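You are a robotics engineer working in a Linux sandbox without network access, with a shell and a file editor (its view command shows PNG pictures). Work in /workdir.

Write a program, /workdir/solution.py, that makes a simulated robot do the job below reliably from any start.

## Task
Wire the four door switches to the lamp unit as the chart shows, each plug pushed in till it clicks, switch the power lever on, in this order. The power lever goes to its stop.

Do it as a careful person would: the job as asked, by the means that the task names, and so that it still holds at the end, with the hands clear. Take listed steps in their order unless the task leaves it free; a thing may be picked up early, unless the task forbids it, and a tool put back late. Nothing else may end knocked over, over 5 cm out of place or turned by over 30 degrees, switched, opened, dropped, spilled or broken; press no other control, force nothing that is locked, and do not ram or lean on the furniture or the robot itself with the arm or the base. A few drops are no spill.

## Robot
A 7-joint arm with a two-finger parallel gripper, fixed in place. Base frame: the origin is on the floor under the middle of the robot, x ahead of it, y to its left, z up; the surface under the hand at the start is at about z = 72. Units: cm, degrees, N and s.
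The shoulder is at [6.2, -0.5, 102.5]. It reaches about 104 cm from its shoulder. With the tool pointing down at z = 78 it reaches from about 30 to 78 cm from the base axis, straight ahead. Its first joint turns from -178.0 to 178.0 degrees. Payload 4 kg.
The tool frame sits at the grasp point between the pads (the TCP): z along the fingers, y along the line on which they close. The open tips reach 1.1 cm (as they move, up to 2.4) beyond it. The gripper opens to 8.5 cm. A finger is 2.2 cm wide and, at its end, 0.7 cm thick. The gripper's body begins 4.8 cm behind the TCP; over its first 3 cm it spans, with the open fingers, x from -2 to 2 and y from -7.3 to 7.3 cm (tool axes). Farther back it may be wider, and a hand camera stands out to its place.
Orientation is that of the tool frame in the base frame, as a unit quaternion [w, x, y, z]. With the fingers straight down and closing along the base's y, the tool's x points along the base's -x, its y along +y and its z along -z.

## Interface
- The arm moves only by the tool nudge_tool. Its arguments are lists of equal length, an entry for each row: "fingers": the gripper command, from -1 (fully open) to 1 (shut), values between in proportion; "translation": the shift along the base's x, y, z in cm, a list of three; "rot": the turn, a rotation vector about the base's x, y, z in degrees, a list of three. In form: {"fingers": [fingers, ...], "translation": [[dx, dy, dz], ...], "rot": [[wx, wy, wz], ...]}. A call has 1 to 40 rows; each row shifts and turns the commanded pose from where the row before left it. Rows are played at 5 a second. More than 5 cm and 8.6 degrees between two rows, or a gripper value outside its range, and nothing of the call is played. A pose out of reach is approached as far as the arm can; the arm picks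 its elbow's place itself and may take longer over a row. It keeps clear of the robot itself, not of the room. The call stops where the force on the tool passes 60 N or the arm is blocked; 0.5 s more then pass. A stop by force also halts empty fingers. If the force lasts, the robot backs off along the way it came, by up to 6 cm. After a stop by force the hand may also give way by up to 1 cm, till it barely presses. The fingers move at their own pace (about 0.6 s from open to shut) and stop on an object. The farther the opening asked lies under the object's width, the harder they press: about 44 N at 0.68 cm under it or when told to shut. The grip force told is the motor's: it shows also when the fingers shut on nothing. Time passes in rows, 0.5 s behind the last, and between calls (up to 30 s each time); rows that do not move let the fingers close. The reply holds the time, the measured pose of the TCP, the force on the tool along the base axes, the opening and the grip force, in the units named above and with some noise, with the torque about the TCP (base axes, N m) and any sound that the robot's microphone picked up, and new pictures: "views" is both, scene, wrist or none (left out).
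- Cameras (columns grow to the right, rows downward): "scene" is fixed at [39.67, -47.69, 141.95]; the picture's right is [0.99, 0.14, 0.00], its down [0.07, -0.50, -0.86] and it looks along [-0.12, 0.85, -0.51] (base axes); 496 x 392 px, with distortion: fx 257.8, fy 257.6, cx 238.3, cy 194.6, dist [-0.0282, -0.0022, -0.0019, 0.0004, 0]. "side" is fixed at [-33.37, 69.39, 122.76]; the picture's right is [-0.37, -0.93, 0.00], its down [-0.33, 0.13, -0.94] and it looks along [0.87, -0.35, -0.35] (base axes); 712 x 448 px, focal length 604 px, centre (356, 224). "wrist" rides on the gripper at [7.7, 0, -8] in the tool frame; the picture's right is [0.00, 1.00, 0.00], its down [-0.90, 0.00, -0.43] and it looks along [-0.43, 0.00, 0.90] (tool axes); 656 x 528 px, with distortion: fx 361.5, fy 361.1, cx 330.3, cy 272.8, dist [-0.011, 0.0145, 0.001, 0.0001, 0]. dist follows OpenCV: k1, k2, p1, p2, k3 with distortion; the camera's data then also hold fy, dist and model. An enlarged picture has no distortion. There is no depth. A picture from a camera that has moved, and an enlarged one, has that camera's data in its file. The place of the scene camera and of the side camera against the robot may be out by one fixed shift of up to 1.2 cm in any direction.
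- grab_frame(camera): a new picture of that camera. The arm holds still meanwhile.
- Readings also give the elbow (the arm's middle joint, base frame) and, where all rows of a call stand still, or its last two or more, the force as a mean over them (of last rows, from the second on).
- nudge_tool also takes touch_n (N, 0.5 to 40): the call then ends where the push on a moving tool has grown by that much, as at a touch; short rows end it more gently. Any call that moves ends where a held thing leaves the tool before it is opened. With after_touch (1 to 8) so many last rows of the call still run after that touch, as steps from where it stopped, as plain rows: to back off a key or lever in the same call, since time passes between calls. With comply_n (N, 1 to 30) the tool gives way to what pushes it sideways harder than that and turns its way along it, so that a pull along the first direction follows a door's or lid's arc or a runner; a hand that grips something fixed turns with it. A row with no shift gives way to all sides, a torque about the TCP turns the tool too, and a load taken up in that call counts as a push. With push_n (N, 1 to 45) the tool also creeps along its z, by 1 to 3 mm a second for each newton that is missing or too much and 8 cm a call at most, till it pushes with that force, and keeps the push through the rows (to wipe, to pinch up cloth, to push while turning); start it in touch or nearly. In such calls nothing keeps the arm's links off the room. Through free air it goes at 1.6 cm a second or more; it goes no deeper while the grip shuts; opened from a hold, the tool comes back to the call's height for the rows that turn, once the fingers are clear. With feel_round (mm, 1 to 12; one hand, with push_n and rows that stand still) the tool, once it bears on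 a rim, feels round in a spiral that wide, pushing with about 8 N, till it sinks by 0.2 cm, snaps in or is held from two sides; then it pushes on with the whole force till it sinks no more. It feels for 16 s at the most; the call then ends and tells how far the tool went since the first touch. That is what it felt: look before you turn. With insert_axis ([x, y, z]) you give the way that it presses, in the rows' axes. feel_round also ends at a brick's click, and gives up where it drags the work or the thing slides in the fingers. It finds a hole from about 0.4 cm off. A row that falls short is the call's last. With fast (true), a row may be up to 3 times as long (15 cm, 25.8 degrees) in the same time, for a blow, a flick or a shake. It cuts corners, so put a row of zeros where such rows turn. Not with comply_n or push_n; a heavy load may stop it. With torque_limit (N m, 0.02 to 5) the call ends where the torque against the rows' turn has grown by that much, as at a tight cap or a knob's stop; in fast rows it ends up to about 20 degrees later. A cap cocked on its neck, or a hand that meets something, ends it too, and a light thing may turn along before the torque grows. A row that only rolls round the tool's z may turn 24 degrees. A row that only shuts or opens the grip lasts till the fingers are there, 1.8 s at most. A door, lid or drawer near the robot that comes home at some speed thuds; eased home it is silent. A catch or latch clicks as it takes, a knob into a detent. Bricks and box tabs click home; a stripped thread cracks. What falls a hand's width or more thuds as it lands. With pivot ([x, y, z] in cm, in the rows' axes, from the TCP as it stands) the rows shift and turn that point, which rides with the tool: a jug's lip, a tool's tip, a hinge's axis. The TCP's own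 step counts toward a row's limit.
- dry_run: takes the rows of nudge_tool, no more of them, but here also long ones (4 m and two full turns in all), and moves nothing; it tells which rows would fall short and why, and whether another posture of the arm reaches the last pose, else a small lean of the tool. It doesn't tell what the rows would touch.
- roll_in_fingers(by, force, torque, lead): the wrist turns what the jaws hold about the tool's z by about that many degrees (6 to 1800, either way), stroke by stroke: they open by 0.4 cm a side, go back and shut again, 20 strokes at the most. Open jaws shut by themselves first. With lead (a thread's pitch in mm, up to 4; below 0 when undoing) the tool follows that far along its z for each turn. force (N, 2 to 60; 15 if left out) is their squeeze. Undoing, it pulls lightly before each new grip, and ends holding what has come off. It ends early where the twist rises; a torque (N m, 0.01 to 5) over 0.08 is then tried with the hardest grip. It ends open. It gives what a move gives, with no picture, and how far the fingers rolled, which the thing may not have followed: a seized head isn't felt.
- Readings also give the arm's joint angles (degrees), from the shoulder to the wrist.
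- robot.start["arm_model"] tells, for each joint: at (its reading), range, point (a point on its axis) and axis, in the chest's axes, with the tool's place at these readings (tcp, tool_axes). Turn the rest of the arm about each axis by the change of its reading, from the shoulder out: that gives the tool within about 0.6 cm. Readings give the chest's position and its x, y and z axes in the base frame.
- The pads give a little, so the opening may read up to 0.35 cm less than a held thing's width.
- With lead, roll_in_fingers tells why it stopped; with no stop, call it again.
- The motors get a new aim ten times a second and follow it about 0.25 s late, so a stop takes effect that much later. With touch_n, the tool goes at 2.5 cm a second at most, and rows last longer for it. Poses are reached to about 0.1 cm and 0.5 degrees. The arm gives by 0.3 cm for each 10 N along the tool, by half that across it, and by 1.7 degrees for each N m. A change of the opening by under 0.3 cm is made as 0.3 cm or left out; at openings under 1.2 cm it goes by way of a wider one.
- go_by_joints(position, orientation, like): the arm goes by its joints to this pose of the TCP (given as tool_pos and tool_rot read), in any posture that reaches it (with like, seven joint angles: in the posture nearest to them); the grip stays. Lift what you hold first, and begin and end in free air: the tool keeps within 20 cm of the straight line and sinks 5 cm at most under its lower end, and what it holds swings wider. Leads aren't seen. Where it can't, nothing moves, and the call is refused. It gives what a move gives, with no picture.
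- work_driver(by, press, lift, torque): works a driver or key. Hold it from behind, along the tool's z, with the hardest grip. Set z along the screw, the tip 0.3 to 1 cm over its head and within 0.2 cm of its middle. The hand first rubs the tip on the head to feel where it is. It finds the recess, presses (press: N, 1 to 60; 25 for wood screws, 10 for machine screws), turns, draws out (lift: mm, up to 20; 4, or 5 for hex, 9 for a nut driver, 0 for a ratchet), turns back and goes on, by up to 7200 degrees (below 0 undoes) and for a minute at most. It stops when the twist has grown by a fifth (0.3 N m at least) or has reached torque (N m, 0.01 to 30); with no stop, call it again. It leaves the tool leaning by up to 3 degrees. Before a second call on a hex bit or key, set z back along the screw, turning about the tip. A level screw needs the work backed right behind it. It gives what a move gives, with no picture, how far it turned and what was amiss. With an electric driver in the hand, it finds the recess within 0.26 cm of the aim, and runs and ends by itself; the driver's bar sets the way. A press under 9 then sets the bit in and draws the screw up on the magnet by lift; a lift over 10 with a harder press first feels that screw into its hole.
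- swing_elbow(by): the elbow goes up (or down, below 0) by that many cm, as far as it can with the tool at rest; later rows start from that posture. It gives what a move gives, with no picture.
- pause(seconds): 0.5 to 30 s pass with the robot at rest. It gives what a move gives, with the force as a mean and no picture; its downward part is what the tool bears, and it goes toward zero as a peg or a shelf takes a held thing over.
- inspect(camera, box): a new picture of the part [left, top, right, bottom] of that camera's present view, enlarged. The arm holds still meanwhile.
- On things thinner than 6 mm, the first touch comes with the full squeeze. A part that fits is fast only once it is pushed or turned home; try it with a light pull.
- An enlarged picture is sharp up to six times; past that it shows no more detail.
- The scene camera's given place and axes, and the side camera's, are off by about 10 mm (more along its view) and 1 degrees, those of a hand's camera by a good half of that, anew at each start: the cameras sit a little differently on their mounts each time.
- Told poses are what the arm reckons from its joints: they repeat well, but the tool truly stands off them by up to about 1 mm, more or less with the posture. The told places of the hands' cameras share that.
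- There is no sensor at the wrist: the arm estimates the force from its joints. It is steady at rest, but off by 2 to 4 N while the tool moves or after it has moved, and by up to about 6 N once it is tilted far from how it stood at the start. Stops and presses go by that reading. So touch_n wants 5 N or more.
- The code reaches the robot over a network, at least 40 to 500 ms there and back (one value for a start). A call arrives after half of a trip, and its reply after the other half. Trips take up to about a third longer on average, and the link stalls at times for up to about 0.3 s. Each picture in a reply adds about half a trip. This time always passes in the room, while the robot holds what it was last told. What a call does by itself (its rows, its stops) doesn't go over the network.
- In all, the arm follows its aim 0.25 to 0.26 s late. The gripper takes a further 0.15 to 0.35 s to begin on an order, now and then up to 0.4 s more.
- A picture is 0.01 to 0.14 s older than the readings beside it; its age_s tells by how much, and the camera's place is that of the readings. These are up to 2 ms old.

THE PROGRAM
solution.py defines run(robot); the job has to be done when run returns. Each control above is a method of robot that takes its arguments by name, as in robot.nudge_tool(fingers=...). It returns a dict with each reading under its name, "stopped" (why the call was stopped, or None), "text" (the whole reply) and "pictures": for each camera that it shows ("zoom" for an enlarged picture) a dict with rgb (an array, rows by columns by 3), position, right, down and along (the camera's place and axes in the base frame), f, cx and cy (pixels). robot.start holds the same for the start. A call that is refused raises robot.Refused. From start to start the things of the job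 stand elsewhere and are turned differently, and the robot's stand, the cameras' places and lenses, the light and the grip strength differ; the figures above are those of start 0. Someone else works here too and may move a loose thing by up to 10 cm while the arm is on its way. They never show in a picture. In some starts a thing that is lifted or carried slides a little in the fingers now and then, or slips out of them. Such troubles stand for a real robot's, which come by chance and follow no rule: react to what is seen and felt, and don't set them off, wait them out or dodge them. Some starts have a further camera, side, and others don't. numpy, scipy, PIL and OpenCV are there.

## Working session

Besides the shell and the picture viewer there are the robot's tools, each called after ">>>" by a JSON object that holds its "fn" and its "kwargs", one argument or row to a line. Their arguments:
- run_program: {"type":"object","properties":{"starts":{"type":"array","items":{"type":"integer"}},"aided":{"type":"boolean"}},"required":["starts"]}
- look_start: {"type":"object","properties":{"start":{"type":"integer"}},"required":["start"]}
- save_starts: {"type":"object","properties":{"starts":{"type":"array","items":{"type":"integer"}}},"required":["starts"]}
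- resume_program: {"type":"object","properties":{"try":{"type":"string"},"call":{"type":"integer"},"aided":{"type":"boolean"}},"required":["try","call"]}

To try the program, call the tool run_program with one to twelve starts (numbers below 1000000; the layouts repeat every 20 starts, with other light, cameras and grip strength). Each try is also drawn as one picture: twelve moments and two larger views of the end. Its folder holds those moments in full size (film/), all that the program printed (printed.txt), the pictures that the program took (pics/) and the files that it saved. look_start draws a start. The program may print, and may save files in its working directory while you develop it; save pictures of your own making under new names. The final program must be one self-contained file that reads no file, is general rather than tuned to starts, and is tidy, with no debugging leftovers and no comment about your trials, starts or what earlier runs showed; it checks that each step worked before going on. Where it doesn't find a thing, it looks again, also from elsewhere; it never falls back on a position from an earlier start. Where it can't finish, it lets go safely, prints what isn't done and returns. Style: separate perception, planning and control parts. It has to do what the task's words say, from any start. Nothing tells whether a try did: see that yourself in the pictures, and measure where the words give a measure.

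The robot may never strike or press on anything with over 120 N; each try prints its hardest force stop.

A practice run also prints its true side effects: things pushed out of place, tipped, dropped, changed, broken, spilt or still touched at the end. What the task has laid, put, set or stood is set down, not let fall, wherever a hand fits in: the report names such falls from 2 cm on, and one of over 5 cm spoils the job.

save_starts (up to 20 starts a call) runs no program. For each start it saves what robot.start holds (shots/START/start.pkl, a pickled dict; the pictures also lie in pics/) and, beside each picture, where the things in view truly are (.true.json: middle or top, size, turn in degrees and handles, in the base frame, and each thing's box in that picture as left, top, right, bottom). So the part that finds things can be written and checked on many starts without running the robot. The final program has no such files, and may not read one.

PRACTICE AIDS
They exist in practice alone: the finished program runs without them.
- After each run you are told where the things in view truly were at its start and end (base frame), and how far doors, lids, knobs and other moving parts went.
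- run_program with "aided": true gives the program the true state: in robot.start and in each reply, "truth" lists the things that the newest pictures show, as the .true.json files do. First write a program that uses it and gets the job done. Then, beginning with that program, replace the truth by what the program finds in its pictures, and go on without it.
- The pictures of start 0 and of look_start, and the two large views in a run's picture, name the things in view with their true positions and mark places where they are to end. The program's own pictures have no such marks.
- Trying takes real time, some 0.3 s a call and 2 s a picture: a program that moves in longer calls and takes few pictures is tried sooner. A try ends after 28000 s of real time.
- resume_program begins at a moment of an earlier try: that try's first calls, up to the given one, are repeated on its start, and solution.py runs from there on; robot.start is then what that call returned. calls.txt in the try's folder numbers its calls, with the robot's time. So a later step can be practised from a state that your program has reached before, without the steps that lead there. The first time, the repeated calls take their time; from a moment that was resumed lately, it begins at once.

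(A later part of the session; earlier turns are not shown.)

```bash
cd /workdir && wc -l src/*.py && cat src/p0_common.py src/p1_view.py src/p2_station.py
```

```text
  202 src/p0_common.py
  143 src/p1_view.py
  227 src/p2_station.py
  330 src/p3_leads.py
  513 src/p4_plan.py
  168 src/p5_arm.py
  454 src/p6_job.py
 2037 total
"""Wire four door switches to a lamp unit as the chart shows, then switch the power on.

Lengths are in cm, angles in degrees, forces in N. The work is done in the bench frame: its
origin is on the table under the middle of the lamp unit's front, x to the right, y away from
the robot, z up. A yaw is counted from +y, anticlockwise.
"""
from dataclasses import dataclass, field, replace
from functools import cached_property
from itertools import combinations, product

import cv2
import numpy as np
from scipy.ndimage import map_coordinates
from scipy.optimize import least_squares, linear_sum_assignment
from scipy.spatial.transform import Rotation as Rot

# ======================================================================================
# The parts' sizes, and geometry
# ======================================================================================

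COLOURS = ("white", "red", "yellow", "green")
TABLE_Z = 72.0                              # rough height of the table in the base frame

BOX_SIZE = (16.8, 8.0, 7.2)                 # both boxes: width, depth, height
SOCKET_X = np.array([-6.0, -2.0, 2.0, 6.0])
SOCKET_Z = 4.2
LAMP_ROW = (6.5, 7.6)                       # y and z of the four lamps on the lamp unit
SWITCH_ROW = (4.2, 8.0)                     # y and z of the four switches on the door box
LEVER_PIVOT = np.array([0.0, 2.33, 7.4])
LAMP_GREY = np.array([0.94, 1.0, 1.03])     # the lamp unit's colour in plain light
FITTINGS_TOP = 10.3                         # top of the lever and of the plungers

BODY = (1.6, 2.6, 1.3)                      # a plug's body: width, length, height
NOSE = (1.0, 1.2, 0.67)
BOOT_LENGTH = 0.85
NOSE_TIP = BODY[1] / 2 + NOSE[1]            # from the middle of the body
BOOT_END = BODY[1] / 2 + BOOT_LENGTH
CORD_LENGTH = 36.0                          # between the boots
CORD_RADIUS = 0.22
TAUT = 38.5                                 # between the middles of a lead's plugs when one draws the other
TRAIL = 8.6                                 # how far behind a level plug the other one hangs

CAMERA_PLACE = np.array([7.7, 0.0, -8.05])  # in the tool frame
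CAMERA_AXIS = np.array([-0.429, 0.0, 0.9033])
SHOULDER = np.array([6.0, 0.0, 102.5])      # in the base frame
TOOL_LENGTH = 31.0                          # from the wrist's centre to the TCP

UP = np.array([0.0, 0.0, 1.0])
FLAT = np.array([1.0, 1.0, 0.0])
FINGERS_DOWN = Rot.from_euler("ZY", [90, 180], degrees=True)


class GiveUp(Exception):
    """The job cannot go on."""


def vec(x, y, z=0.0):
    return np.array([x, y, z], float)


def norm(v):
    return np.linalg.norm(v, axis=-1)


def wrap(angle):
    return (angle + 180.0) % 360.0 - 180.0


def ahead(yaw):
    a = np.radians(yaw)
    return np.stack([-np.sin(a), np.cos(a), 0.0 * a], -1)


def yaw_of(direction):
    direction = np.asarray(direction)
    return np.degrees(np.arctan2(-direction[..., 0], direction[..., 1]))


def ramp(value, zero, one):
    return np.clip((value - zero) / (one - zero), 0.0, 1.0)


def attitude(yaw=0.0, pitch=0.0, roll=0.0):
    """Turn about z, then lean about the thing's own y (roll) and x (pitch, nose up)."""
    return Rot.from_euler("ZYX", [yaw, roll, pitch], degrees=True)


def corners(low, high):
    return np.array(list(product(*zip(low, high))), float)


@dataclass(frozen=True)
class Frame:
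    """An upright frame, given in its parent."""
    origin: np.ndarray
    yaw: float

    @cached_property
    def rot(self):
        return attitude(self.yaw)

    def outer(self, points):
        return np.asarray(points) @ self.rot.as_matrix().T + self.origin

    def inner(self, points):
        return (np.asarray(points) - self.origin) @ self.rot.as_matrix()


@dataclass(frozen=True)
class Pose:
    """A pose of the tool. With all angles zero the fingers point down, the camera on the robot's side."""
    pos: np.ndarray
    yaw: float = 0.0
    pitch: float = 0.0
    roll: float = 0.0

    @cached_property
    def rot(self):
        return attitude(self.yaw, self.pitch, self.roll) * FINGERS_DOWN

    def outer(self, points):
        return np.asarray(points) @ self.rot.as_matrix().T + self.pos

    def inner(self, points):
        return (np.asarray(points) - self.pos) @ self.rot.as_matrix()

    def moved(self, shift):
        return replace(self, pos=self.pos + shift)

    def at_height(self, z):
        return replace(self, pos=vec(self.pos[0], self.pos[1], z))


@dataclass(frozen=True)
class Plug:
    """A plug's pose: the middle of its body, and the way its nose points."""
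    pos: np.ndarray
    yaw: float = 0.0
    pitch: float = 0.0
    roll: float = 0.0
    match: float = 0.0

    @cached_property
    def axes(self):
        return attitude(self.yaw, self.pitch, self.roll).as_matrix()

    def along(self, distance):
        return self.pos + np.multiply.outer(distance, self.axes[:, 1])


def fingertip_reach(opening):
    """How far the fingertips stand beyond the TCP."""
    return 2.44 - 1.34 * (max(opening - 0.8, 0.0) / 7.7) ** 2


def finger_outline(opening):
    """One finger and its linkage as rows of (half-width in x, inner y, outer y, z), from the tip back."""
    y, tip = opening / 2, fingertip_reach(opening)
    return np.array([(1.1, y, y + 0.7, tip), (1.1, y, y + 1.4, tip - 1.8), (1.35, y, y + 1.6, tip - 3.7),
                     (1.95, y, y + 3.0, tip - 4.5), (1.95, y, y + 3.3, tip - 5.4),
                     (2.0, 0.0, 6.6 + opening / 12, -6.6), (2.0, 0.0, 6.6 + opening / 12, -7.8)])


@dataclass
class Station:
    """Where the fixed things stand. The boxes' frames are given in the bench frame."""
    frame: Frame
    boxes: dict = field(default_factory=dict)
    edge: float = 0.0                       # y of the table's front edge
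    mount: np.ndarray = field(default_factory=lambda: np.zeros(6))   # the hand camera's mounting error
    tint: np.ndarray = field(default_factory=lambda: np.ones(3))     # the colour cast of its pictures

    def socket(self, box, index):
        return self.boxes[box].outer(vec(SOCKET_X[index], 0.0, SOCKET_Z))

    def solids(self):
        """The boxes and their fittings as (low, high) corners."""
        width, depth, height = BOX_SIZE
        solids = []
        for name, box in self.boxes.items():
            half = 2.2 if name == "lamp" else 7.2
            for low, high in (((-width / 2, 0, 0), (width / 2, depth, height)),
                              ((-half, 1.4, height), (half, 4.4, FITTINGS_TOP))):
                points = box.outer(corners(low, high))
                solids.append((points.min(0), points.max(0)))
        return solids

    def row_span(self):
        """The x of the left and of the right end of the two boxes together."""
        xs = [box.origin[0] for box in self.boxes.values()]
        return min(xs) - BOX_SIZE[0] / 2, max(xs) + BOX_SIZE[0] / 2

    def beyond_row(self, x, allowance):
        """By how much more than the allowance x lies to either side of the boxes, where other work is kept."""
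        left, right = self.row_span()
        return np.maximum(np.maximum(left - x, x - right) - allowance, 0.0)

    def in_front(self, point):
        left, right = self.row_span()
        return left < point[0] < right and point[1] < 0


# ======================================================================================
# Perception: pictures
# ======================================================================================

def colour_maps(rgb):
    """How much each pixel looks like the table, like each lead, orange or black (0 to 1), and how light it is."""
    image = cv2.GaussianBlur(rgb.astype(np.float32) / 255.0, (0, 0), 0.7)
    hue, sat, val = cv2.split(cv2.cvtColor(image, cv2.COLOR_RGB2HSV))

    def hue_near(middle, half, soft):
        return ramp(np.abs(wrap(hue - middle)), half + soft, half)

    blue = (np.abs(hue - 200) < 16) & (sat > 0.28) & (val > 0.35)
    val = val / (np.median(val[blue]) if blue.mean() > 0.02 else 0.7)
    lit = ramp(val, 0.12, 0.22)
    return {
        "light": val,
        "table": hue_near(200, 16, 8) * ramp(sat, 0.19, 0.29) * ramp(val, 0.3, 0.45),
        "red": hue_near(356, 15, 6) * ramp(sat, 0.25, 0.45) * lit,
        "orange": hue_near(26, 9, 4) * ramp(sat, 0.45, 0.6) * lit,
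        "yellow": hue_near(52, 15, 5) * ramp(sat, 0.33, 0.55) * lit,
        "green": hue_near(135, 28, 14) * ramp(sat, 0.25, 0.42) * lit,
        "white": ramp(sat, 0.36, 0.22) * ramp(val, 0.55, 0.8),
        "black": ramp(val, 0.75, 0.55) * np.maximum(ramp(sat, 0.45, 0.3), ramp(val, 0.3, 0.2)),
    }


@dataclass(frozen=True)
class Shot:
    """A picture of the hand camera as it came, with the hand's place in the base frame."""
    picture: dict
    tool_pos: np.ndarray
    tool_rot: Rot
    opening: float


class View:
    """A shot with its camera placed in the bench frame."""

    def __init__(self, shot, station):
        self.shot, self.station = shot, station
        picture = shot.picture
        self.rgb = picture["rgb"]
        self.size = np.array(self.rgb.shape[1::-1])
        told = Rot.from_matrix(np.array([picture["right"], picture["down"], picture["along"]], float).T)
        self.pos = station.frame.inner(np.asarray(picture["position"]) + told.apply(station.mount[:3]))
        self.axes = (station.frame.rot.inv() * told * Rot.from_rotvec(station.mount[3:])).as_matrix()
        self.focal = np.array([picture["f"], picture.get("fy", picture["f"])], float)
        self.centre = np.array([picture["cx"], picture["cy"]], float)
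        self.dist = np.array(picture.get("dist", np.zeros(5)), float)

    @cached_property
    def maps(self):
        return colour_maps(self.rgb / self.station.tint)

    @cached_property
    def grey(self):
        return cv2.cvtColor(self.rgb, cv2.COLOR_RGB2GRAY).astype(np.float32)

    def project(self, points):
        local = (np.asarray(points) - self.pos) @ self.axes
        depth = np.maximum(local[..., 2], 0.3)
        x, y = local[..., 0] / depth, local[..., 1] / depth
        k1, k2, p1, p2, _ = self.dist
        near = x * x + y * y < 2.5
        r2 = (x * x + y * y) * near
        gain = 1 + r2 * (k1 + r2 * k2)
        bent = np.stack([x * gain + near * (2 * p1 * x * y + p2 * (r2 + 2 * x * x)),
                         y * gain + near * (2 * p2 * x * y + p1 * (r2 + 2 * y * y))], -1)
        return bent * self.focal + self.centre

    def scale(self, point):
        """Pixels to a cm at that point."""
        return self.focal[0] / max((point - self.pos) @ self.axes[:, 2], 0.3)

    def sample(self, image, points):
        """The image's values at a grid of points in space; zero outside of the picture."""
        pixels = self.project(points).astype(np.float32)
        return cv2.remap(image, pixels[..., 0], pixels[..., 1], cv2.INTER_LINEAR)

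    def paint(self, mask, points):
        hull = cv2.convexHull(np.clip(self.project(points), -2e4, 2e4).round().astype(np.int32))
        cv2.fillConvexPoly(mask, hull, 1)

    @cached_property
    def fingers(self):
        """Mask of the pixels that the hand itself covers."""
        mask = np.zeros(self.rgb.shape[:2], np.uint8)
        outline = finger_outline(self.shot.opening)
        for side, pair in product((-1, 1), zip(outline[:-1], outline[1:])):
            local = np.concatenate([corners((-x, side * inner, z), (x, side * outer, z))
                                    for x, inner, outer, z in pair])
            self.paint(mask, self.station.frame.inner(self.shot.tool_pos + self.shot.tool_rot.apply(local)))
        return mask

    @cached_property
    def clear(self):
        """1 where neither the hand nor a box is in the picture, else 0."""
        mask = cv2.dilate(self.fingers, np.ones((21, 21), np.uint8))
        for low, high in self.station.solids():
            self.paint(mask, corners(low, high))
        return (1 - mask).astype(np.float32)


class Sheet:
    """A grid of points on a plane, to lay pictures out on."""

    def __init__(self, origin, across, upward, span_u, span_v, step):
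        self.step = step
        self.low = np.array([span_u[0], span_v[0]], float)
        u, v = np.meshgrid(np.arange(*span_u, step), np.arange(*span_v, step))
        self.points = origin + u[..., None] * across + v[..., None] * upward

    @classmethod
    def level(cls, span_x, span_y, z, step):
        return cls(vec(0, 0, z), vec(1, 0), vec(0, 1), span_x, span_y, step)

    @classmethod
    def front(cls, box, span_x, span_z, step):
        return cls(box.origin, box.rot.apply([1, 0, 0]), UP, span_x, span_z, step)

    def place(self, cells):
        """The plane's own coordinates of (column, row) pairs."""
        return self.low + np.asarray(cells) * self.step

    def read(self, image, places, outside=0.0):
        cells = (np.asarray(places)[..., :2] - self.low) / self.step
        return map_coordinates(image, [cells[..., 1], cells[..., 0]], order=1, cval=outside)

    def disc(self, diameter):
        size = int(diameter / self.step) // 2 * 2 + 1
        return cv2.getStructuringElement(cv2.MORPH_ELLIPSE, (size, size))

    def distances(self, mask):
        """From each cell to the nearest one of the mask."""
        return np.minimum(cv2.distanceTransform((~mask).astype(np.uint8), cv2.DIST_L2, 5), 999) * self.step

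    def blobs(self, mask, smallest, largest):
        _, _, stats, middles = cv2.connectedComponentsWithStats(mask.astype(np.uint8))
        areas = stats[1:, cv2.CC_STAT_AREA] * self.step ** 2
        return self.place(middles[1:][(areas >= smallest) & (areas <= largest)])


# ======================================================================================
# Perception: the bench, the boxes and the chart
# ======================================================================================

def find_bench(shots):
    """A frame on the table's front edge, straight in front of the robot; None if no edge shows."""
    base = Station(Frame(vec(0, 0, TABLE_Z), 0.0))
    sheet = Sheet.level((-110, 110), (-110, 110), 0.0, 0.5)
    for shot in shots:
        view = View(shot, base)
        blue = (view.sample(view.maps["table"], sheet.points) > 0.5).astype(np.uint8)
        blue = cv2.morphologyEx(blue, cv2.MORPH_OPEN, sheet.disc(2.5))
        seen = cv2.erode((view.sample(view.grey, sheet.points) > 0).astype(np.uint8), sheet.disc(3.0))
        border = cv2.morphologyEx(blue, cv2.MORPH_GRADIENT, sheet.disc(1.0)) & blue & seen
        points = sheet.points[border > 0]
        if len(points) < 200:
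            continue
        yaws = np.arange(-180.0, 180.0, 0.5)
        depths = points @ ahead(yaws).T
        edges = np.percentile(depths, 0.5, axis=0)
        on_edge = (depths < edges + 0.8).sum(0) * (edges > 10)
        best = on_edge.argmax()
        if on_edge[best] > 30:
            return Frame(ahead(yaws[best]) * edges[best] + TABLE_Z * UP, yaws[best])
    return None


def row_of_four(places):
    """The middle and the yaw of four places that stand in a row as the sockets do, or None."""
    best, found = 0.9, None
    for first, last in combinations(sorted(places, key=lambda p: p[0]), 2):
        length = norm(last - first)
        if abs(length - np.ptp(SOCKET_X)) > 1.2 or abs(last[1] - first[1]) > 0.5 * length:
            continue
        wanted = np.linspace(first, last, 4)
        miss = norm(wanted[:, None] - places[None]).min(1).max()
        if miss < best:
            across = last - first
            best, found = miss, (wanted.mean(0), np.degrees(np.arctan2(across[1], across[0])))
    return found


def find_boxes(view):
    """Rough frames of the boxes in view: the lamp unit by its lamps, the door box by its switches."""
    boxes = {}
    for name, mark, (y, z), width, area in (("lamp", "orange", LAMP_ROW, 0.3, (0.25, 2.5)),
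                                            ("door", "black", SWITCH_ROW, 1.3, (6.0, 18.0))):
        sheet = Sheet.level((-60, 60), (-10, 60), z, 0.12)
        mask = (view.sample(view.maps[mark] * view.clear, sheet.points) > 0.5).astype(np.uint8)
        if name == "door":
            mask = cv2.morphologyEx(mask, cv2.MORPH_CLOSE, sheet.disc(0.4))
        row = row_of_four(sheet.blobs(cv2.morphologyEx(mask, cv2.MORPH_OPEN, sheet.disc(width)), *area))
        if row is not None:
            boxes[name] = Frame(vec(*row[0]) - y * ahead(row[1]), row[1])
    return boxes


def hole_contrast(sheet, light):
    """How much darker than its frame a socket's hole would be at each cell."""
    def mean(width, height):
        return cv2.blur(light, (int(width / sheet.step) | 1, int(height / sheet.step) | 1))

    return (mean(2.1, 1.9) * 3.99 - mean(1.4, 1.2) * 1.68) / 2.31 - mean(0.9, 0.7)


def hole_middle(sheet, light, rough):
    """The middle of the dark hole near that place on the sheet, or None."""
    for _ in range(3):
        offset = np.abs(sheet.place(np.stack(np.indices(light.shape)[::-1], -1)) - rough)
        core = (offset < (0.35, 0.28)).all(-1)
        window = (offset < (0.8, 0.68)).all(-1)
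        rim = (offset < (1.0, 0.9)).all(-1) & ~window
        if not core.any() or light[rim].min() <= 0:
            return None
        dark, bright = np.median(light[core]), np.median(light[rim])
        if bright < 1.2 * dark:
            return None
        weight = ramp(light, 0.35 * dark + 0.65 * bright, 0.65 * dark + 0.35 * bright) * window
        rows, columns = np.indices(light.shape)
        rough = sheet.place([np.average(columns, weights=weight), np.average(rows, weights=weight)])
    return rough if 0.6 < weight.sum() * sheet.step ** 2 < 1.6 else None


def find_sockets(view, box, slack):
    """Where the box's sockets show, on the front that its frame gives: {index: point}."""
    sheet = Sheet.front(box, (-9 - slack, 9 + slack), (SOCKET_Z - 2 - slack, SOCKET_Z + 2 + slack), 0.05)
    light = view.sample(view.grey * (1 - view.fingers), sheet.points)
    seen = cv2.erode((light > 0).astype(np.uint8), sheet.disc(2.4))
    contrast = hole_contrast(sheet, np.log(light + 10)) * seen
    eased = cv2.dilate(contrast, sheet.disc(0.5))
    shifts, warps = np.arange(-slack, slack, 0.1), np.linspace(-0.09, 0.09, 9) * slack
    x, z, stretch, slope = (grid.reshape(-1, 1) for grid in np.meshgrid(shifts, shifts, warps, warps))
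    places = np.stack([x + SOCKET_X * (1 + stretch), SOCKET_Z + z + SOCKET_X * slope], -1)
    best = places[(sheet.read(eased, places) + 0.1 * sheet.read(contrast, places)).sum(1).argmax()]
    holes = {index: hole_middle(sheet, light, place) for index, place in enumerate(best)}
    return {index: box.outer(vec(hole[0], 0, hole[1])) for index, hole in holes.items() if hole is not None}


def centred_on_lamp(station):
    """The same station with the bench frame moved to the lamp unit."""
    lamp = station.boxes["lamp"]
    boxes = {name: Frame(lamp.inner(box.origin), box.yaw - lamp.yaw) for name, box in station.boxes.items()}
    frame = Frame(station.frame.outer(lamp.origin), station.frame.yaw + lamp.yaw)
    return replace(station, frame=frame, boxes=boxes, edge=lamp.inner(vec(0, station.edge))[1])


def adjust(station, sightings):
    """Fit the boxes' frames, the table's height and the camera's mount to sightings of the sockets."""
    def varied(change):
        boxes = {name: Frame(box.origin + vec(x, y, change[6]), box.yaw + yaw)
                 for (name, box), (x, y, yaw) in zip(station.boxes.items(), change[7:].reshape(-1, 3))}
        return replace(station, boxes=boxes, mount=station.mount + change[:6])

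    def misses(change):
        trial, rows = varied(change), []
        for shot, name, pixels in sightings:
            view = View(shot, trial)
            points = {index: trial.socket(name, index) for index in pixels}
            rows += [(view.project(points[i]) - pixels[i]) / view.scale(points[i]) for i in pixels]
        return np.concatenate(rows)

    def with_priors(change):
        mount = (station.mount + change[:6]) / [0.6, 0.6, 0.6, 0.012, 0.012, 0.012]
        return np.concatenate([misses(change), 0.02 * mount, 0.02 * change[6:7], 0.001 * change[7:]])

    change = np.zeros(7 + 3 * len(station.boxes))
    for softness in (0.5, 0.15):
        change = least_squares(with_priors, change, loss="cauchy", f_scale=softness, x_scale="jac").x
    return centred_on_lamp(varied(change)), np.percentile(np.abs(misses(change)), 80)


def calibrate(station, shots):
    """Refine the station from shots of the sockets, two frontal ones first; also tells the misfit in cm."""
    for batch, slack in ((shots[:2], 2.4), (shots[:2], 1.0), (shots, 1.0), (shots, 0.3)):
        sightings = []
        for view, name in product([View(shot, station) for shot in batch], station.boxes):
            holes = find_sockets(view, station.boxes[name], slack)
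            if len(holes) >= (2 if slack < 1.5 else 3):
                sightings.append((view.shot, name, {index: view.project(point) for index, point in holes.items()}))
        if not sightings:
            return station, np.inf
        station, misfit = adjust(station, sightings)
    enough = all(sum(name == box for _, name, _ in sightings) >= 3 for box in station.boxes)
    return station, misfit if enough else np.inf


def colour_cast(view):
    """The pictures' tint, as it shows on the lamp unit's grey top."""
    top = Sheet.level((-7.5, 7.5), (0.3, 5.0), BOX_SIZE[2], 0.1)
    tint = np.median(view.sample(view.rgb, top.points), (0, 1)) / LAMP_GREY
    return np.clip(tint / max(tint[1], 1.0), 0.75, 1.3)


def glyph(ink):
    """The writing in a patch (positive where inked), cut out and brought to a standard size."""
    ink = ramp(ink, *np.percentile(ink, (30, 97)) + (0, 1e-3)).astype(np.float32)
    _, labels, stats, _ = cv2.connectedComponentsWithStats((ink > 0.5).astype(np.uint8))
    tall = np.flatnonzero(stats[1:, cv2.CC_STAT_HEIGHT] > 0.3 * ink.shape[0]) + 1
    if not len(tall):
        return np.zeros(32 * 32)
    rows, columns = np.nonzero(np.isin(labels, tall))
    cut = cv2.resize(ink[rows.min():rows.max() + 1, columns.min():columns.max() + 1], (32, 32))
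    cut = cv2.GaussianBlur(cut, (0, 0), 1.0).ravel()
    cut -= cut.mean()
    return cut / (norm(cut) + 1e-6)


def socket_labels(view, name):
    """The writing over each of a box's sockets."""
    labels = []
    for x in SOCKET_X:
        sheet = Sheet.front(view.station.boxes[name], (x - 1.6, x + 1.6), (5.35, 7.05), 0.04)
        light = view.sample(view.grey, sheet.points)[::-1]
        labels.append(glyph(light if name == "lamp" else -light))
    return np.array(labels)


def chart_bar(mask, sheet):
    """The left and the right end of the longest level bar in a mask, or None."""
    mask = cv2.morphologyEx((mask > 0.5).astype(np.uint8), cv2.MORPH_OPEN, sheet.disc(0.6))
    count, labels = cv2.connectedComponents(mask)
    longest, ends = 10.0, None
    for label in range(1, count):
        places = sheet.place(np.argwhere(labels == label)[:, ::-1])
        if np.ptp(places[:, 0]) > longest:
            slope, height = np.polyfit(places[:, 0], places[:, 1], 1)
            if abs(slope) < 0.5 and np.std(places[:, 1] - slope * places[:, 0]) < 0.8:
                xs = np.array([places[:, 0].min(), places[:, 0].max()])
                longest, ends = np.ptp(xs), np.stack([xs, height + slope * xs], -1)
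    return ends


def chart_rows(light, sheet, bars, colours, labels):
    """Read the cells at both ends of the bars, given the rows' colours from the top down."""
    on_chart = [(end, row) for row, colour in enumerate(colours) if colour in bars for end in (0, 1)]
    on_sheet = np.concatenate([bars[colour] for colour in colours if colour in bars])
    to_sheet, _ = cv2.findHomography(np.float32(on_chart), np.float32(on_sheet))
    if to_sheet is None:
        return 0.0, None
    wiring, worst = {colour: {} for colour in colours}, 1.0
    for name, middle in (("door", -0.172), ("lamp", 1.172)):
        written = []
        for row in range(4):
            cell = np.stack(np.meshgrid(middle + np.linspace(-0.14, 0.14, 80), row + np.linspace(-0.34, 0.34, 44)), -1)
            written.append(glyph(-sheet.read(light, cv2.perspectiveTransform(cell, to_sheet))))
        likeness = np.array(written) @ labels[name].T
        _, sockets = linear_sum_assignment(-likeness)
        worst = min(worst, likeness[range(4), sockets].min())
        for colour, index in zip(colours, sockets):
            wiring[colour][name] = int(index)
    return worst, wiring


def read_chart(view, labels):
    """The wiring as {colour: {box: socket index}}, or None if the chart does not read clearly."""
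    sheet = Sheet(vec(0, 27, 0), vec(1, 0), vec(0, 0.45, 0.89), (-55, 32), (0, 40), 0.08)
    bars = {colour: chart_bar(view.sample(view.maps[colour], sheet.points), sheet)
            for colour in COLOURS if colour != "white"}
    if any(bar is None for bar in bars.values()):
        return None
    order = sorted(bars, key=lambda colour: -bars[colour][:, 1].mean())
    light = view.sample(view.grey, sheet.points)
    readings = [chart_rows(light, sheet, bars, order[:row] + ["white"] + order[row:], labels) for row in range(4)]
    likeness, wiring = max(readings, key=lambda reading: reading[0])
    return wiring if likeness > 0.6 else None
```

```bash
cd /workdir && cat src/p3_leads.py
```

```text
# ======================================================================================
# Perception: plugs, cords and clutter
# ======================================================================================

def plug_parts():
    """The convex parts of a plug in its own frame, as they show: body, nose, boot and a stub of cord."""
    def ring(radius, y):
        return radius * ahead(np.arange(0, 360, 30))[:, [0, 2, 1]] + vec(0, y)

    def rounded(middle, size, radius):
        bulges = corners((0, 0, 0), (1, 1, 1))[1:]
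        octant = np.array(size) / 2 - radius + radius * bulges / norm(bulges)[:, None]
        return (corners((-1, -1, -1), (1, 1, 1))[:, None] * octant).reshape(-1, 3) + vec(0, middle)

    return [rounded(0.0, BODY - vec(0.07, 0), 0.13),
            rounded(NOSE_TIP - NOSE[1] / 2 - 0.07, NOSE, 0.04),
            np.concatenate([ring(0.41, -BODY[1] / 2), ring(0.28, -BOOT_END)]),
            np.concatenate([ring(CORD_RADIUS, -BOOT_END), ring(CORD_RADIUS, -BOOT_END - 0.7)])]


PLUG_PARTS = plug_parts()
PLUG_POINTS = np.concatenate(PLUG_PARTS)
PART_ENDS = np.cumsum([len(points) for points in PLUG_PARTS])[:-1]


class Patch:
    """The part of a view around one plug, against which poses of the plug are tried."""

    def __init__(self, view, colour, middle, per_cm, visible=None):
        self.view, self.per_cm = view, per_cm
        self.zoom = per_cm / view.scale(middle)
        self.side = int(9 * per_cm)
        self.corner = view.project(middle) - self.side / 2 / self.zoom
        shift = np.float32([[self.zoom, 0, -self.zoom * self.corner[0]], [0, self.zoom, -self.zoom * self.corner[1]]])
        layers = view.clear if visible is None else visible, view.maps[colour], view.maps["black"], view.maps["table"]
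        self.visible, self.tinted, self.black, self.table = (
            cv2.warpAffine(layer, shift, (self.side, self.side)) for layer in layers)
        self.gains = [(2 * share - 1) * self.visible for share in (self.tinted, self.black)]

    def drawn(self, plug):
        """A label picture of the plug: 1 body, 2 nose, 3 boot, 4 cord."""
        pixels = (self.view.project(PLUG_POINTS @ plug.axes.T + plug.pos) - self.corner) * self.zoom
        parts = np.split(np.clip(pixels * 16, -1e5, 1e5).round().astype(np.int32), PART_ENDS)
        labels = np.zeros((self.side, self.side), np.uint8)
        nose_nearest = (self.view.pos - plug.pos) @ plug.axes[:, 1] > BODY[1] / 2
        boot_nearest = (self.view.pos - plug.pos) @ plug.axes[:, 1] < -BODY[1] / 2
        for part in (3, 2, 0, 1) if nose_nearest else (1, 0, 2, 3) if boot_nearest else (3, 2, 1, 0):
            cv2.fillConvexPoly(labels, cv2.convexHull(parts[part]), part + 1, cv2.LINE_8, 4)
        return labels

    def score(self, plug):
        labels = self.drawn(plug)
        black = (labels == 2) | (labels == 3)
        return (self.gains[0][(labels > 0) & ~black].sum() + 1.5 * self.gains[1][black].sum()) / self.per_cm ** 2

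    def likeness(self, plug):
        """From 0 to 1: how well the body, the black ends and the surroundings agree with this pose."""
        labels = self.drawn(plug)
        around = cv2.dilate((labels > 0).astype(np.uint8), np.ones((int(1.6 * self.per_cm),) * 2, np.uint8))

        def share(image, mask):
            return (image * self.visible)[mask].sum() / max(mask.sum(), 1)

        ends = share(self.black, (labels == 2) | (labels == 3))
        ground = share(self.table, (around > 0) & (labels == 0))
        return share(self.tinted, labels == 1) * ramp(ends, -0.1, 0.6) * ramp(ground, 0.0, 0.3)


def climb(score, start, steps, rounds):
    """Pattern search for the highest score, halving the steps that many times."""
    best, steps = np.array(start, float), np.array(steps, float)
    top = score(best)
    moves = [np.diag(steps)[i] for i in np.flatnonzero(steps)]
    moves += [a + sign * b for a, b in combinations(moves, 2) for sign in (1, -1)] if len(moves) <= 3 else []
    for shrink in 0.5 ** np.arange(rounds):
        for _ in range(12):
            before = top
            for move, sign in product(moves, (shrink, -shrink)):
                value = score(best + sign * move)
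                if value > top:
                    best, top = best + sign * move, value
            if top == before:
                break
    return best, top


def fit_lying(patch, guess, rounds):
    """The best pose near the guess for a plug that lies on the table, and its score."""
    def plug(values):
        return replace(guess, pos=vec(values[0], values[1], guess.pos[2]), yaw=wrap(values[2]))

    values, top = climb(lambda v: patch.score(plug(v)), [*guess.pos[:2], guess.yaw], [0.3, 0.3, 8], rounds)
    return plug(values), top


def lying(place, yaw):
    return Plug(vec(place[0], place[1], BODY[2] / 2), yaw)


def trailing_cord(view, colour, plug):
    """From 0 to 1: how plainly a cord of that colour runs on from the plug's boot."""
    rays = np.arange(0.3, 2.4, 0.2)[:, None] * ahead(plug.yaw + np.arange(145, 216, 5))[:, None]
    return view.sample(view.maps[colour], plug.along(-BOOT_END) + rays - 0.15 * UP).mean(1).max()


def distinct(plugs):
    kept = []
    for plug in sorted(plugs, key=lambda p: -p.match):
        if all(norm(plug.pos - other.pos) > 1.3 for other in kept):
            kept.append(plug)
    return kept


def find_plugs(view, colour, sheet, free):
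    """The plugs of that colour that lie on the sheet's free cells, best match first."""
    tinted = view.sample(view.maps[colour] * view.clear, sheet.points + 0.9 * UP) * free
    tinted *= sheet.points[..., 1] > view.station.edge - 0.5
    solid = cv2.morphologyEx((tinted > 0.5).astype(np.uint8), cv2.MORPH_CLOSE, sheet.disc(0.5))
    depth = cv2.distanceTransform(solid, cv2.DIST_L2, 5) * sheet.step
    wide = cv2.dilate((depth > 2.2).astype(np.uint8), sheet.disc(7.0))
    filled = cv2.GaussianBlur(solid.astype(np.float32), (0, 0), 0.6 / sheet.step) * (depth > 0.55) * (wide == 0)
    plugs = []
    for _ in range(14):
        if filled.max() < 0.6:
            break
        row, column = np.unravel_index(filled.argmax(), filled.shape)
        cv2.circle(filled, (int(column), int(row)), int(1.3 / sheet.step), 0, -1)
        seed = sheet.place([column, row])
        patch = Patch(view, colour, lying(seed, 0).pos, 12)
        guesses = sorted((lying(seed, yaw) for yaw in range(0, 360, 20)), key=patch.score)[-3:]
        fits = [fit_lying(patch, guess, 2) for guess in guesses + [lying(seed, guesses[-1].yaw + 180)]]
        plug, _ = max(fits, key=lambda fit: fit[1] + 1.5 * trailing_cord(view, colour, fit[0]))
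        plugs.append(replace(plug, match=patch.likeness(plug)))
    return distinct([plug for plug in plugs if plug.match > (0.6 if colour == "white" else 0.42)])


def refine_plug(view, colour, rough):
    """A plug's exact pose on the table, from a close view."""
    patch = Patch(view, colour, rough.pos, 36)
    plug, _ = fit_lying(patch, lying(rough.pos, rough.yaw), 5)
    return replace(plug, match=patch.likeness(plug))


def cord_strength(view, colour, sheet):
    """From -1 (surely not) through 0 (unseen) to 1: whether that colour's cord lies on each cell."""
    points = sheet.points + 1.5 * CORD_RADIUS * UP
    tinted = view.sample(view.maps[colour], points)
    if colour == "white":
        light = view.sample(view.rgb[..., 0].astype(np.float32), points)
        ridge = light - cv2.morphologyEx(light, cv2.MORPH_OPEN, sheet.disc(0.9))
        tinted = tinted * ramp(ridge / (light + 1), 0.1, 0.3)
    return (2 * ramp(tinted, 0.05, 0.5) - 1) * view.sample(view.clear, points)


def mosaic(views, sheet, layer):
    """One layer over the sheet, each cell taken from the view that shows it best."""
    result, best = np.zeros(sheet.points.shape[:2], np.float32), 0.0
    for view in views:
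        quality = view.pos[2] / norm(sheet.points - view.pos) ** 2 * (view.sample(view.clear, sheet.points) > 0.99)
        result, best = np.where(quality > best, layer(view), result), np.maximum(quality, best)
    return result


def trace_cord(strength, sheet, start, yaw, step=0.5):
    """Follow a cord from a point along a yaw by beam search: its points, as far as it shows."""
    strength = cv2.GaussianBlur(cv2.dilate(strength, sheet.disc(0.45)), (0, 0), 0.2 / sheet.step)
    bends = np.linspace(-28, 28, 9)
    paths, yaws, scores = start[None, None] * FLAT, np.array([yaw], float), np.zeros(1)
    best, top = paths[0], 0.0
    for _ in range(int(CORD_LENGTH / step)):
        yaws = (yaws[:, None] + bends).ravel()
        tips = np.repeat(paths[:, -1], len(bends), 0) + step * ahead(yaws)
        gain = sheet.read(strength, tips, -1.0) - 0.1 - np.tile((bends / 25) ** 2, len(paths))
        scores = np.repeat(scores, len(bends)) + gain
        order = np.argsort(-scores)
        _, first = np.unique(np.c_[tips[order, :2] / 0.3, yaws[order] / 10].round(), axis=0, return_index=True)
        keep = order[np.sort(first)[:300]]
        paths = np.concatenate([paths[keep // len(bends)], tips[keep, None]], 1)
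        yaws, scores = yaws[keep], scores[keep]
        if scores[0] > top:
            best, top = paths[0], scores[0]
    return best


def locate_cord(view, colour, place, yaw):
    """The exact place and yaw of the piece of cord near that place, or None."""
    sheet = Sheet.level((place[0] - 4, place[0] + 4), (place[1] - 4, place[1] + 4), 0.0, 0.06)
    strength = cv2.GaussianBlur(cord_strength(view, colour, sheet), (0, 0), 0.15 / sheet.step)
    shifts, turns = (grid.ravel() for grid in np.meshgrid(np.arange(-1.6, 1.61, 0.05), np.arange(-36, 37, 3)))
    middles = place * FLAT + shifts[:, None] * ahead(yaw + 90)
    lines = middles[:, None] + np.linspace(-1.2, 1.2, 13)[:, None] * ahead(yaw + turns)[:, None]
    scores = sheet.read(strength, lines).mean(1)
    best = (scores - 0.1 * np.abs(shifts)).argmax()
    return (middles[best], yaw + turns[best]) if scores[best] > 0.2 else None


def other_leads(view, colour):
    """How much each pixel looks like a piece of a lead of another colour."""
    maps = dict(view.maps, white=view.maps["white"] * ramp(view.maps["light"], 0.95, 1.1))
    own = cv2.dilate(maps[colour], np.ones((5, 5), np.uint8))
    return np.maximum.reduce([maps[other] for other in COLOURS if other != colour]) * (1 - own) * view.clear


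def clutter_seen(view, sheet):
    """Per cell: 1 where something bulky stands, 0 where the table is free, NaN where the view does not tell."""
    known = view.sample(view.clear, sheet.points) > 0.99
    free = np.maximum.reduce([view.maps[name] for name in ("table", "red", "yellow", "green")])
    free = (view.sample(free, sheet.points) > 0.5) & known
    _, labels, stats, _ = cv2.connectedComponentsWithStats(free.astype(np.uint8), connectivity=4)
    free &= stats[labels, cv2.CC_STAT_AREA] * sheet.step ** 2 > 9
    free |= sheet.points[..., 1] < view.station.edge + 0.5
    bulky = cv2.morphologyEx((known & ~free).astype(np.uint8), cv2.MORPH_OPEN, sheet.disc(3.8)) > 0
    doubtful = cv2.morphologyEx((~free).astype(np.uint8), cv2.MORPH_OPEN, sheet.disc(3.8)) > 0
    return np.where(bulky, 1.0, np.where(doubtful | ~known, np.nan, 0.0))


@dataclass
class Scene:
    """What the newest views show of the table."""
    sheet: Sheet
    clutter: np.ndarray
    views: list = field(default_factory=list)
    plugs: dict = field(default_factory=lambda: {colour: [] for colour in COLOURS})
    seen: np.ndarray = None

    @classmethod
    def empty(cls, station):
        left, right = station.row_span()
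        sheet = Sheet.level((left - 26, right + 26), (station.edge - 4, 36), 0.0, 0.15)
        return cls(sheet, np.zeros(sheet.points.shape[:2], np.float32))

    def renewed(self):
        """A scene in which only the standing clutter is remembered."""
        return Scene(self.sheet, self.clutter)

    def add(self, view):
        self.views.append(view)
        found = clutter_seen(view, self.sheet)
        self.seen = found if self.seen is None else np.fmin(self.seen, found)
        self.clutter = np.where(np.isnan(self.seen), self.clutter, self.seen).astype(np.float32)
        free = cv2.dilate(self.clutter, self.sheet.disc(1.0)) < 0.5
        for colour in COLOURS:
            self.plugs[colour] = distinct(self.plugs[colour] + find_plugs(view, colour, self.sheet, free))

    def cord(self, colour):
        return mosaic(self.views, self.sheet, lambda view: cord_strength(view, colour, self.sheet))

    def others(self, plug):
        return [other for plugs in self.plugs.values() for other in plugs if norm(other.pos - plug.pos) > 1.2]


def outlines(view, plug):
    """For the body, the nose and the boot of a plug seen from behind: pixels on its visible outline, and normals."""
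    pixels = np.split(view.project(PLUG_POINTS @ plug.axes.T + plug.pos).astype(np.float32), PART_ENDS)
    hulls = [cv2.convexHull(part)[:, 0] for part in pixels]
    sides = [np.roll(hull, -1, 0) - hull for hull in hulls]
    normals = [side[:, ::-1] * (1, -1) / (norm(side)[:, None] + 1e-6) for side in sides]
    found = []
    for part, cover in ((0, 2), (1, 0), (2, 3)):
        runs = np.r_[0, np.cumsum(norm(sides[part]))]
        steps = np.linspace(0, runs[-1], 80, endpoint=False)
        index = np.searchsorted(runs, steps, "right") - 1
        points = hulls[part][index] + sides[part][index] * ((steps - runs[index]) / np.diff(runs)[index])[:, None]
        free = ((points[:, None] - hulls[cover]) * normals[cover]).sum(-1).max(1) > 2.0
        found.append((points[free], normals[part][index][free]))
    return found


def held_plug(view, colour, expected):
    """The pose of the plug in the fingers, fitted to the edges in an enlarged view; None if it does not show."""
    sight = (expected.pos - view.pos) / norm(expected.pos - view.pos)
    sideways = ahead(expected.yaw - 90)
    axes = np.array([np.cross(sideways, sight), sight, sideways])

    def plug(values):
        return Plug(expected.pos + values[:3] @ axes, expected.yaw, *values[3:])

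    def scorer(blur):
        image = cv2.GaussianBlur(np.sqrt(view.rgb.astype(np.float32)), (0, 0), blur)

        def score(values):
            total = -0.05 * norm(values[:2]) ** 2 - 2e-5 * norm(values[3:]) ** 2
            for (points, normals), weight in zip(outlines(view, plug(values)), (1.0, 0.5, 0.6)):
                if len(points):
                    pairs = np.float32([points - blur * normals, points + blur * normals])
                    inner, outer = cv2.remap(image, pairs, None, cv2.INTER_LINEAR)
                    total += weight * (np.tanh(norm(inner - outer) / 4) - 0.25).sum() / 80
            return total

        return score

    rough, finer, finest = scorer(4.0), scorer(3.0), scorer(1.3)
    along, aside = np.arange(-0.6, 0.61, 0.1), np.arange(-0.3, 0.31, 0.06)
    _, _, aside, _, roll = max(np.array(list(product(along, [0], aside, [0], range(-24, 25, 6)))), key=rough)
    starts = sorted(np.array(list(product(along, (-0.5, 0, 0.5), [aside], range(-24, 25, 6), [roll]))), key=rough)
    fits = [climb(finer, start, [0.06, 0.3, 0.05, 3, 4], 2)[0] for start in starts[-4:]]
    seen = plug(max((climb(finest, fit, [0.02, 0.12, 0.02, 1.5, 1.5], 3) for fit in fits), key=lambda fit: fit[1])[0])
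    top = seen.pos + np.mgrid[-0.5:0.6:0.25, -1:1.1:0.25].T @ seen.axes.T[:2] + BODY[2] / 2 * seen.axes[:, 2]
    return seen if view.sample(view.maps[colour], top).mean() > 0.4 else None


def between_fingers(view, colour, pose, opening):
    """Whether a piece of another lead lies where the fingers will come down and close."""
    x, y = np.meshgrid(np.arange(-1.3, 1.3, 0.1), np.arange(-opening / 2 - 0.6, opening / 2 + 0.6, 0.1))
    points = pose.outer(np.stack([x, y, 0 * x + fingertip_reach(opening)], -1)) * FLAT + 0.3 * UP
    return view.sample(other_leads(view, colour), points).sum() * 0.01 > 0.12


def seated_depth(view, colour, socket, yaw):
    """How far the plug at a socket stands out from being home, and how well it shows there."""
    def plug(values):
        return Plug(socket - (BODY[1] / 2 + values[0]) * ahead(yaw) + values[1] * ahead(yaw - 90), yaw)

    patch = Patch(view, colour, plug([0, 0]).pos, 36, 1.0 - view.fingers.astype(np.float32))

    def shares(values):
        labels = patch.drawn(plug(values))
        return patch.tinted[labels == 1].mean(), patch.black[labels == 3].mean()

    values, _ = climb(lambda v: sum(shares(v)) - 9 * (v[0] < -0.25 or abs(v[1]) > 0.3), [0.2, 0.0], [0.3, 0.1], 4)
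    return values[0], min(shares(values))


def lever_lean(view):
    """How far to the right of its pivot the lever's red handle shows, or None."""
    sheet = Sheet.level((-3.5, 3.5), (LEVER_PIVOT[1] - 2, LEVER_PIVOT[1] + 2), FITTINGS_TOP - 0.6, 0.08)
    red = view.sample(view.maps["red"], sheet.points)
    return np.average(sheet.points[..., 0], weights=red) if red.sum() * sheet.step ** 2 > 0.4 else None
```

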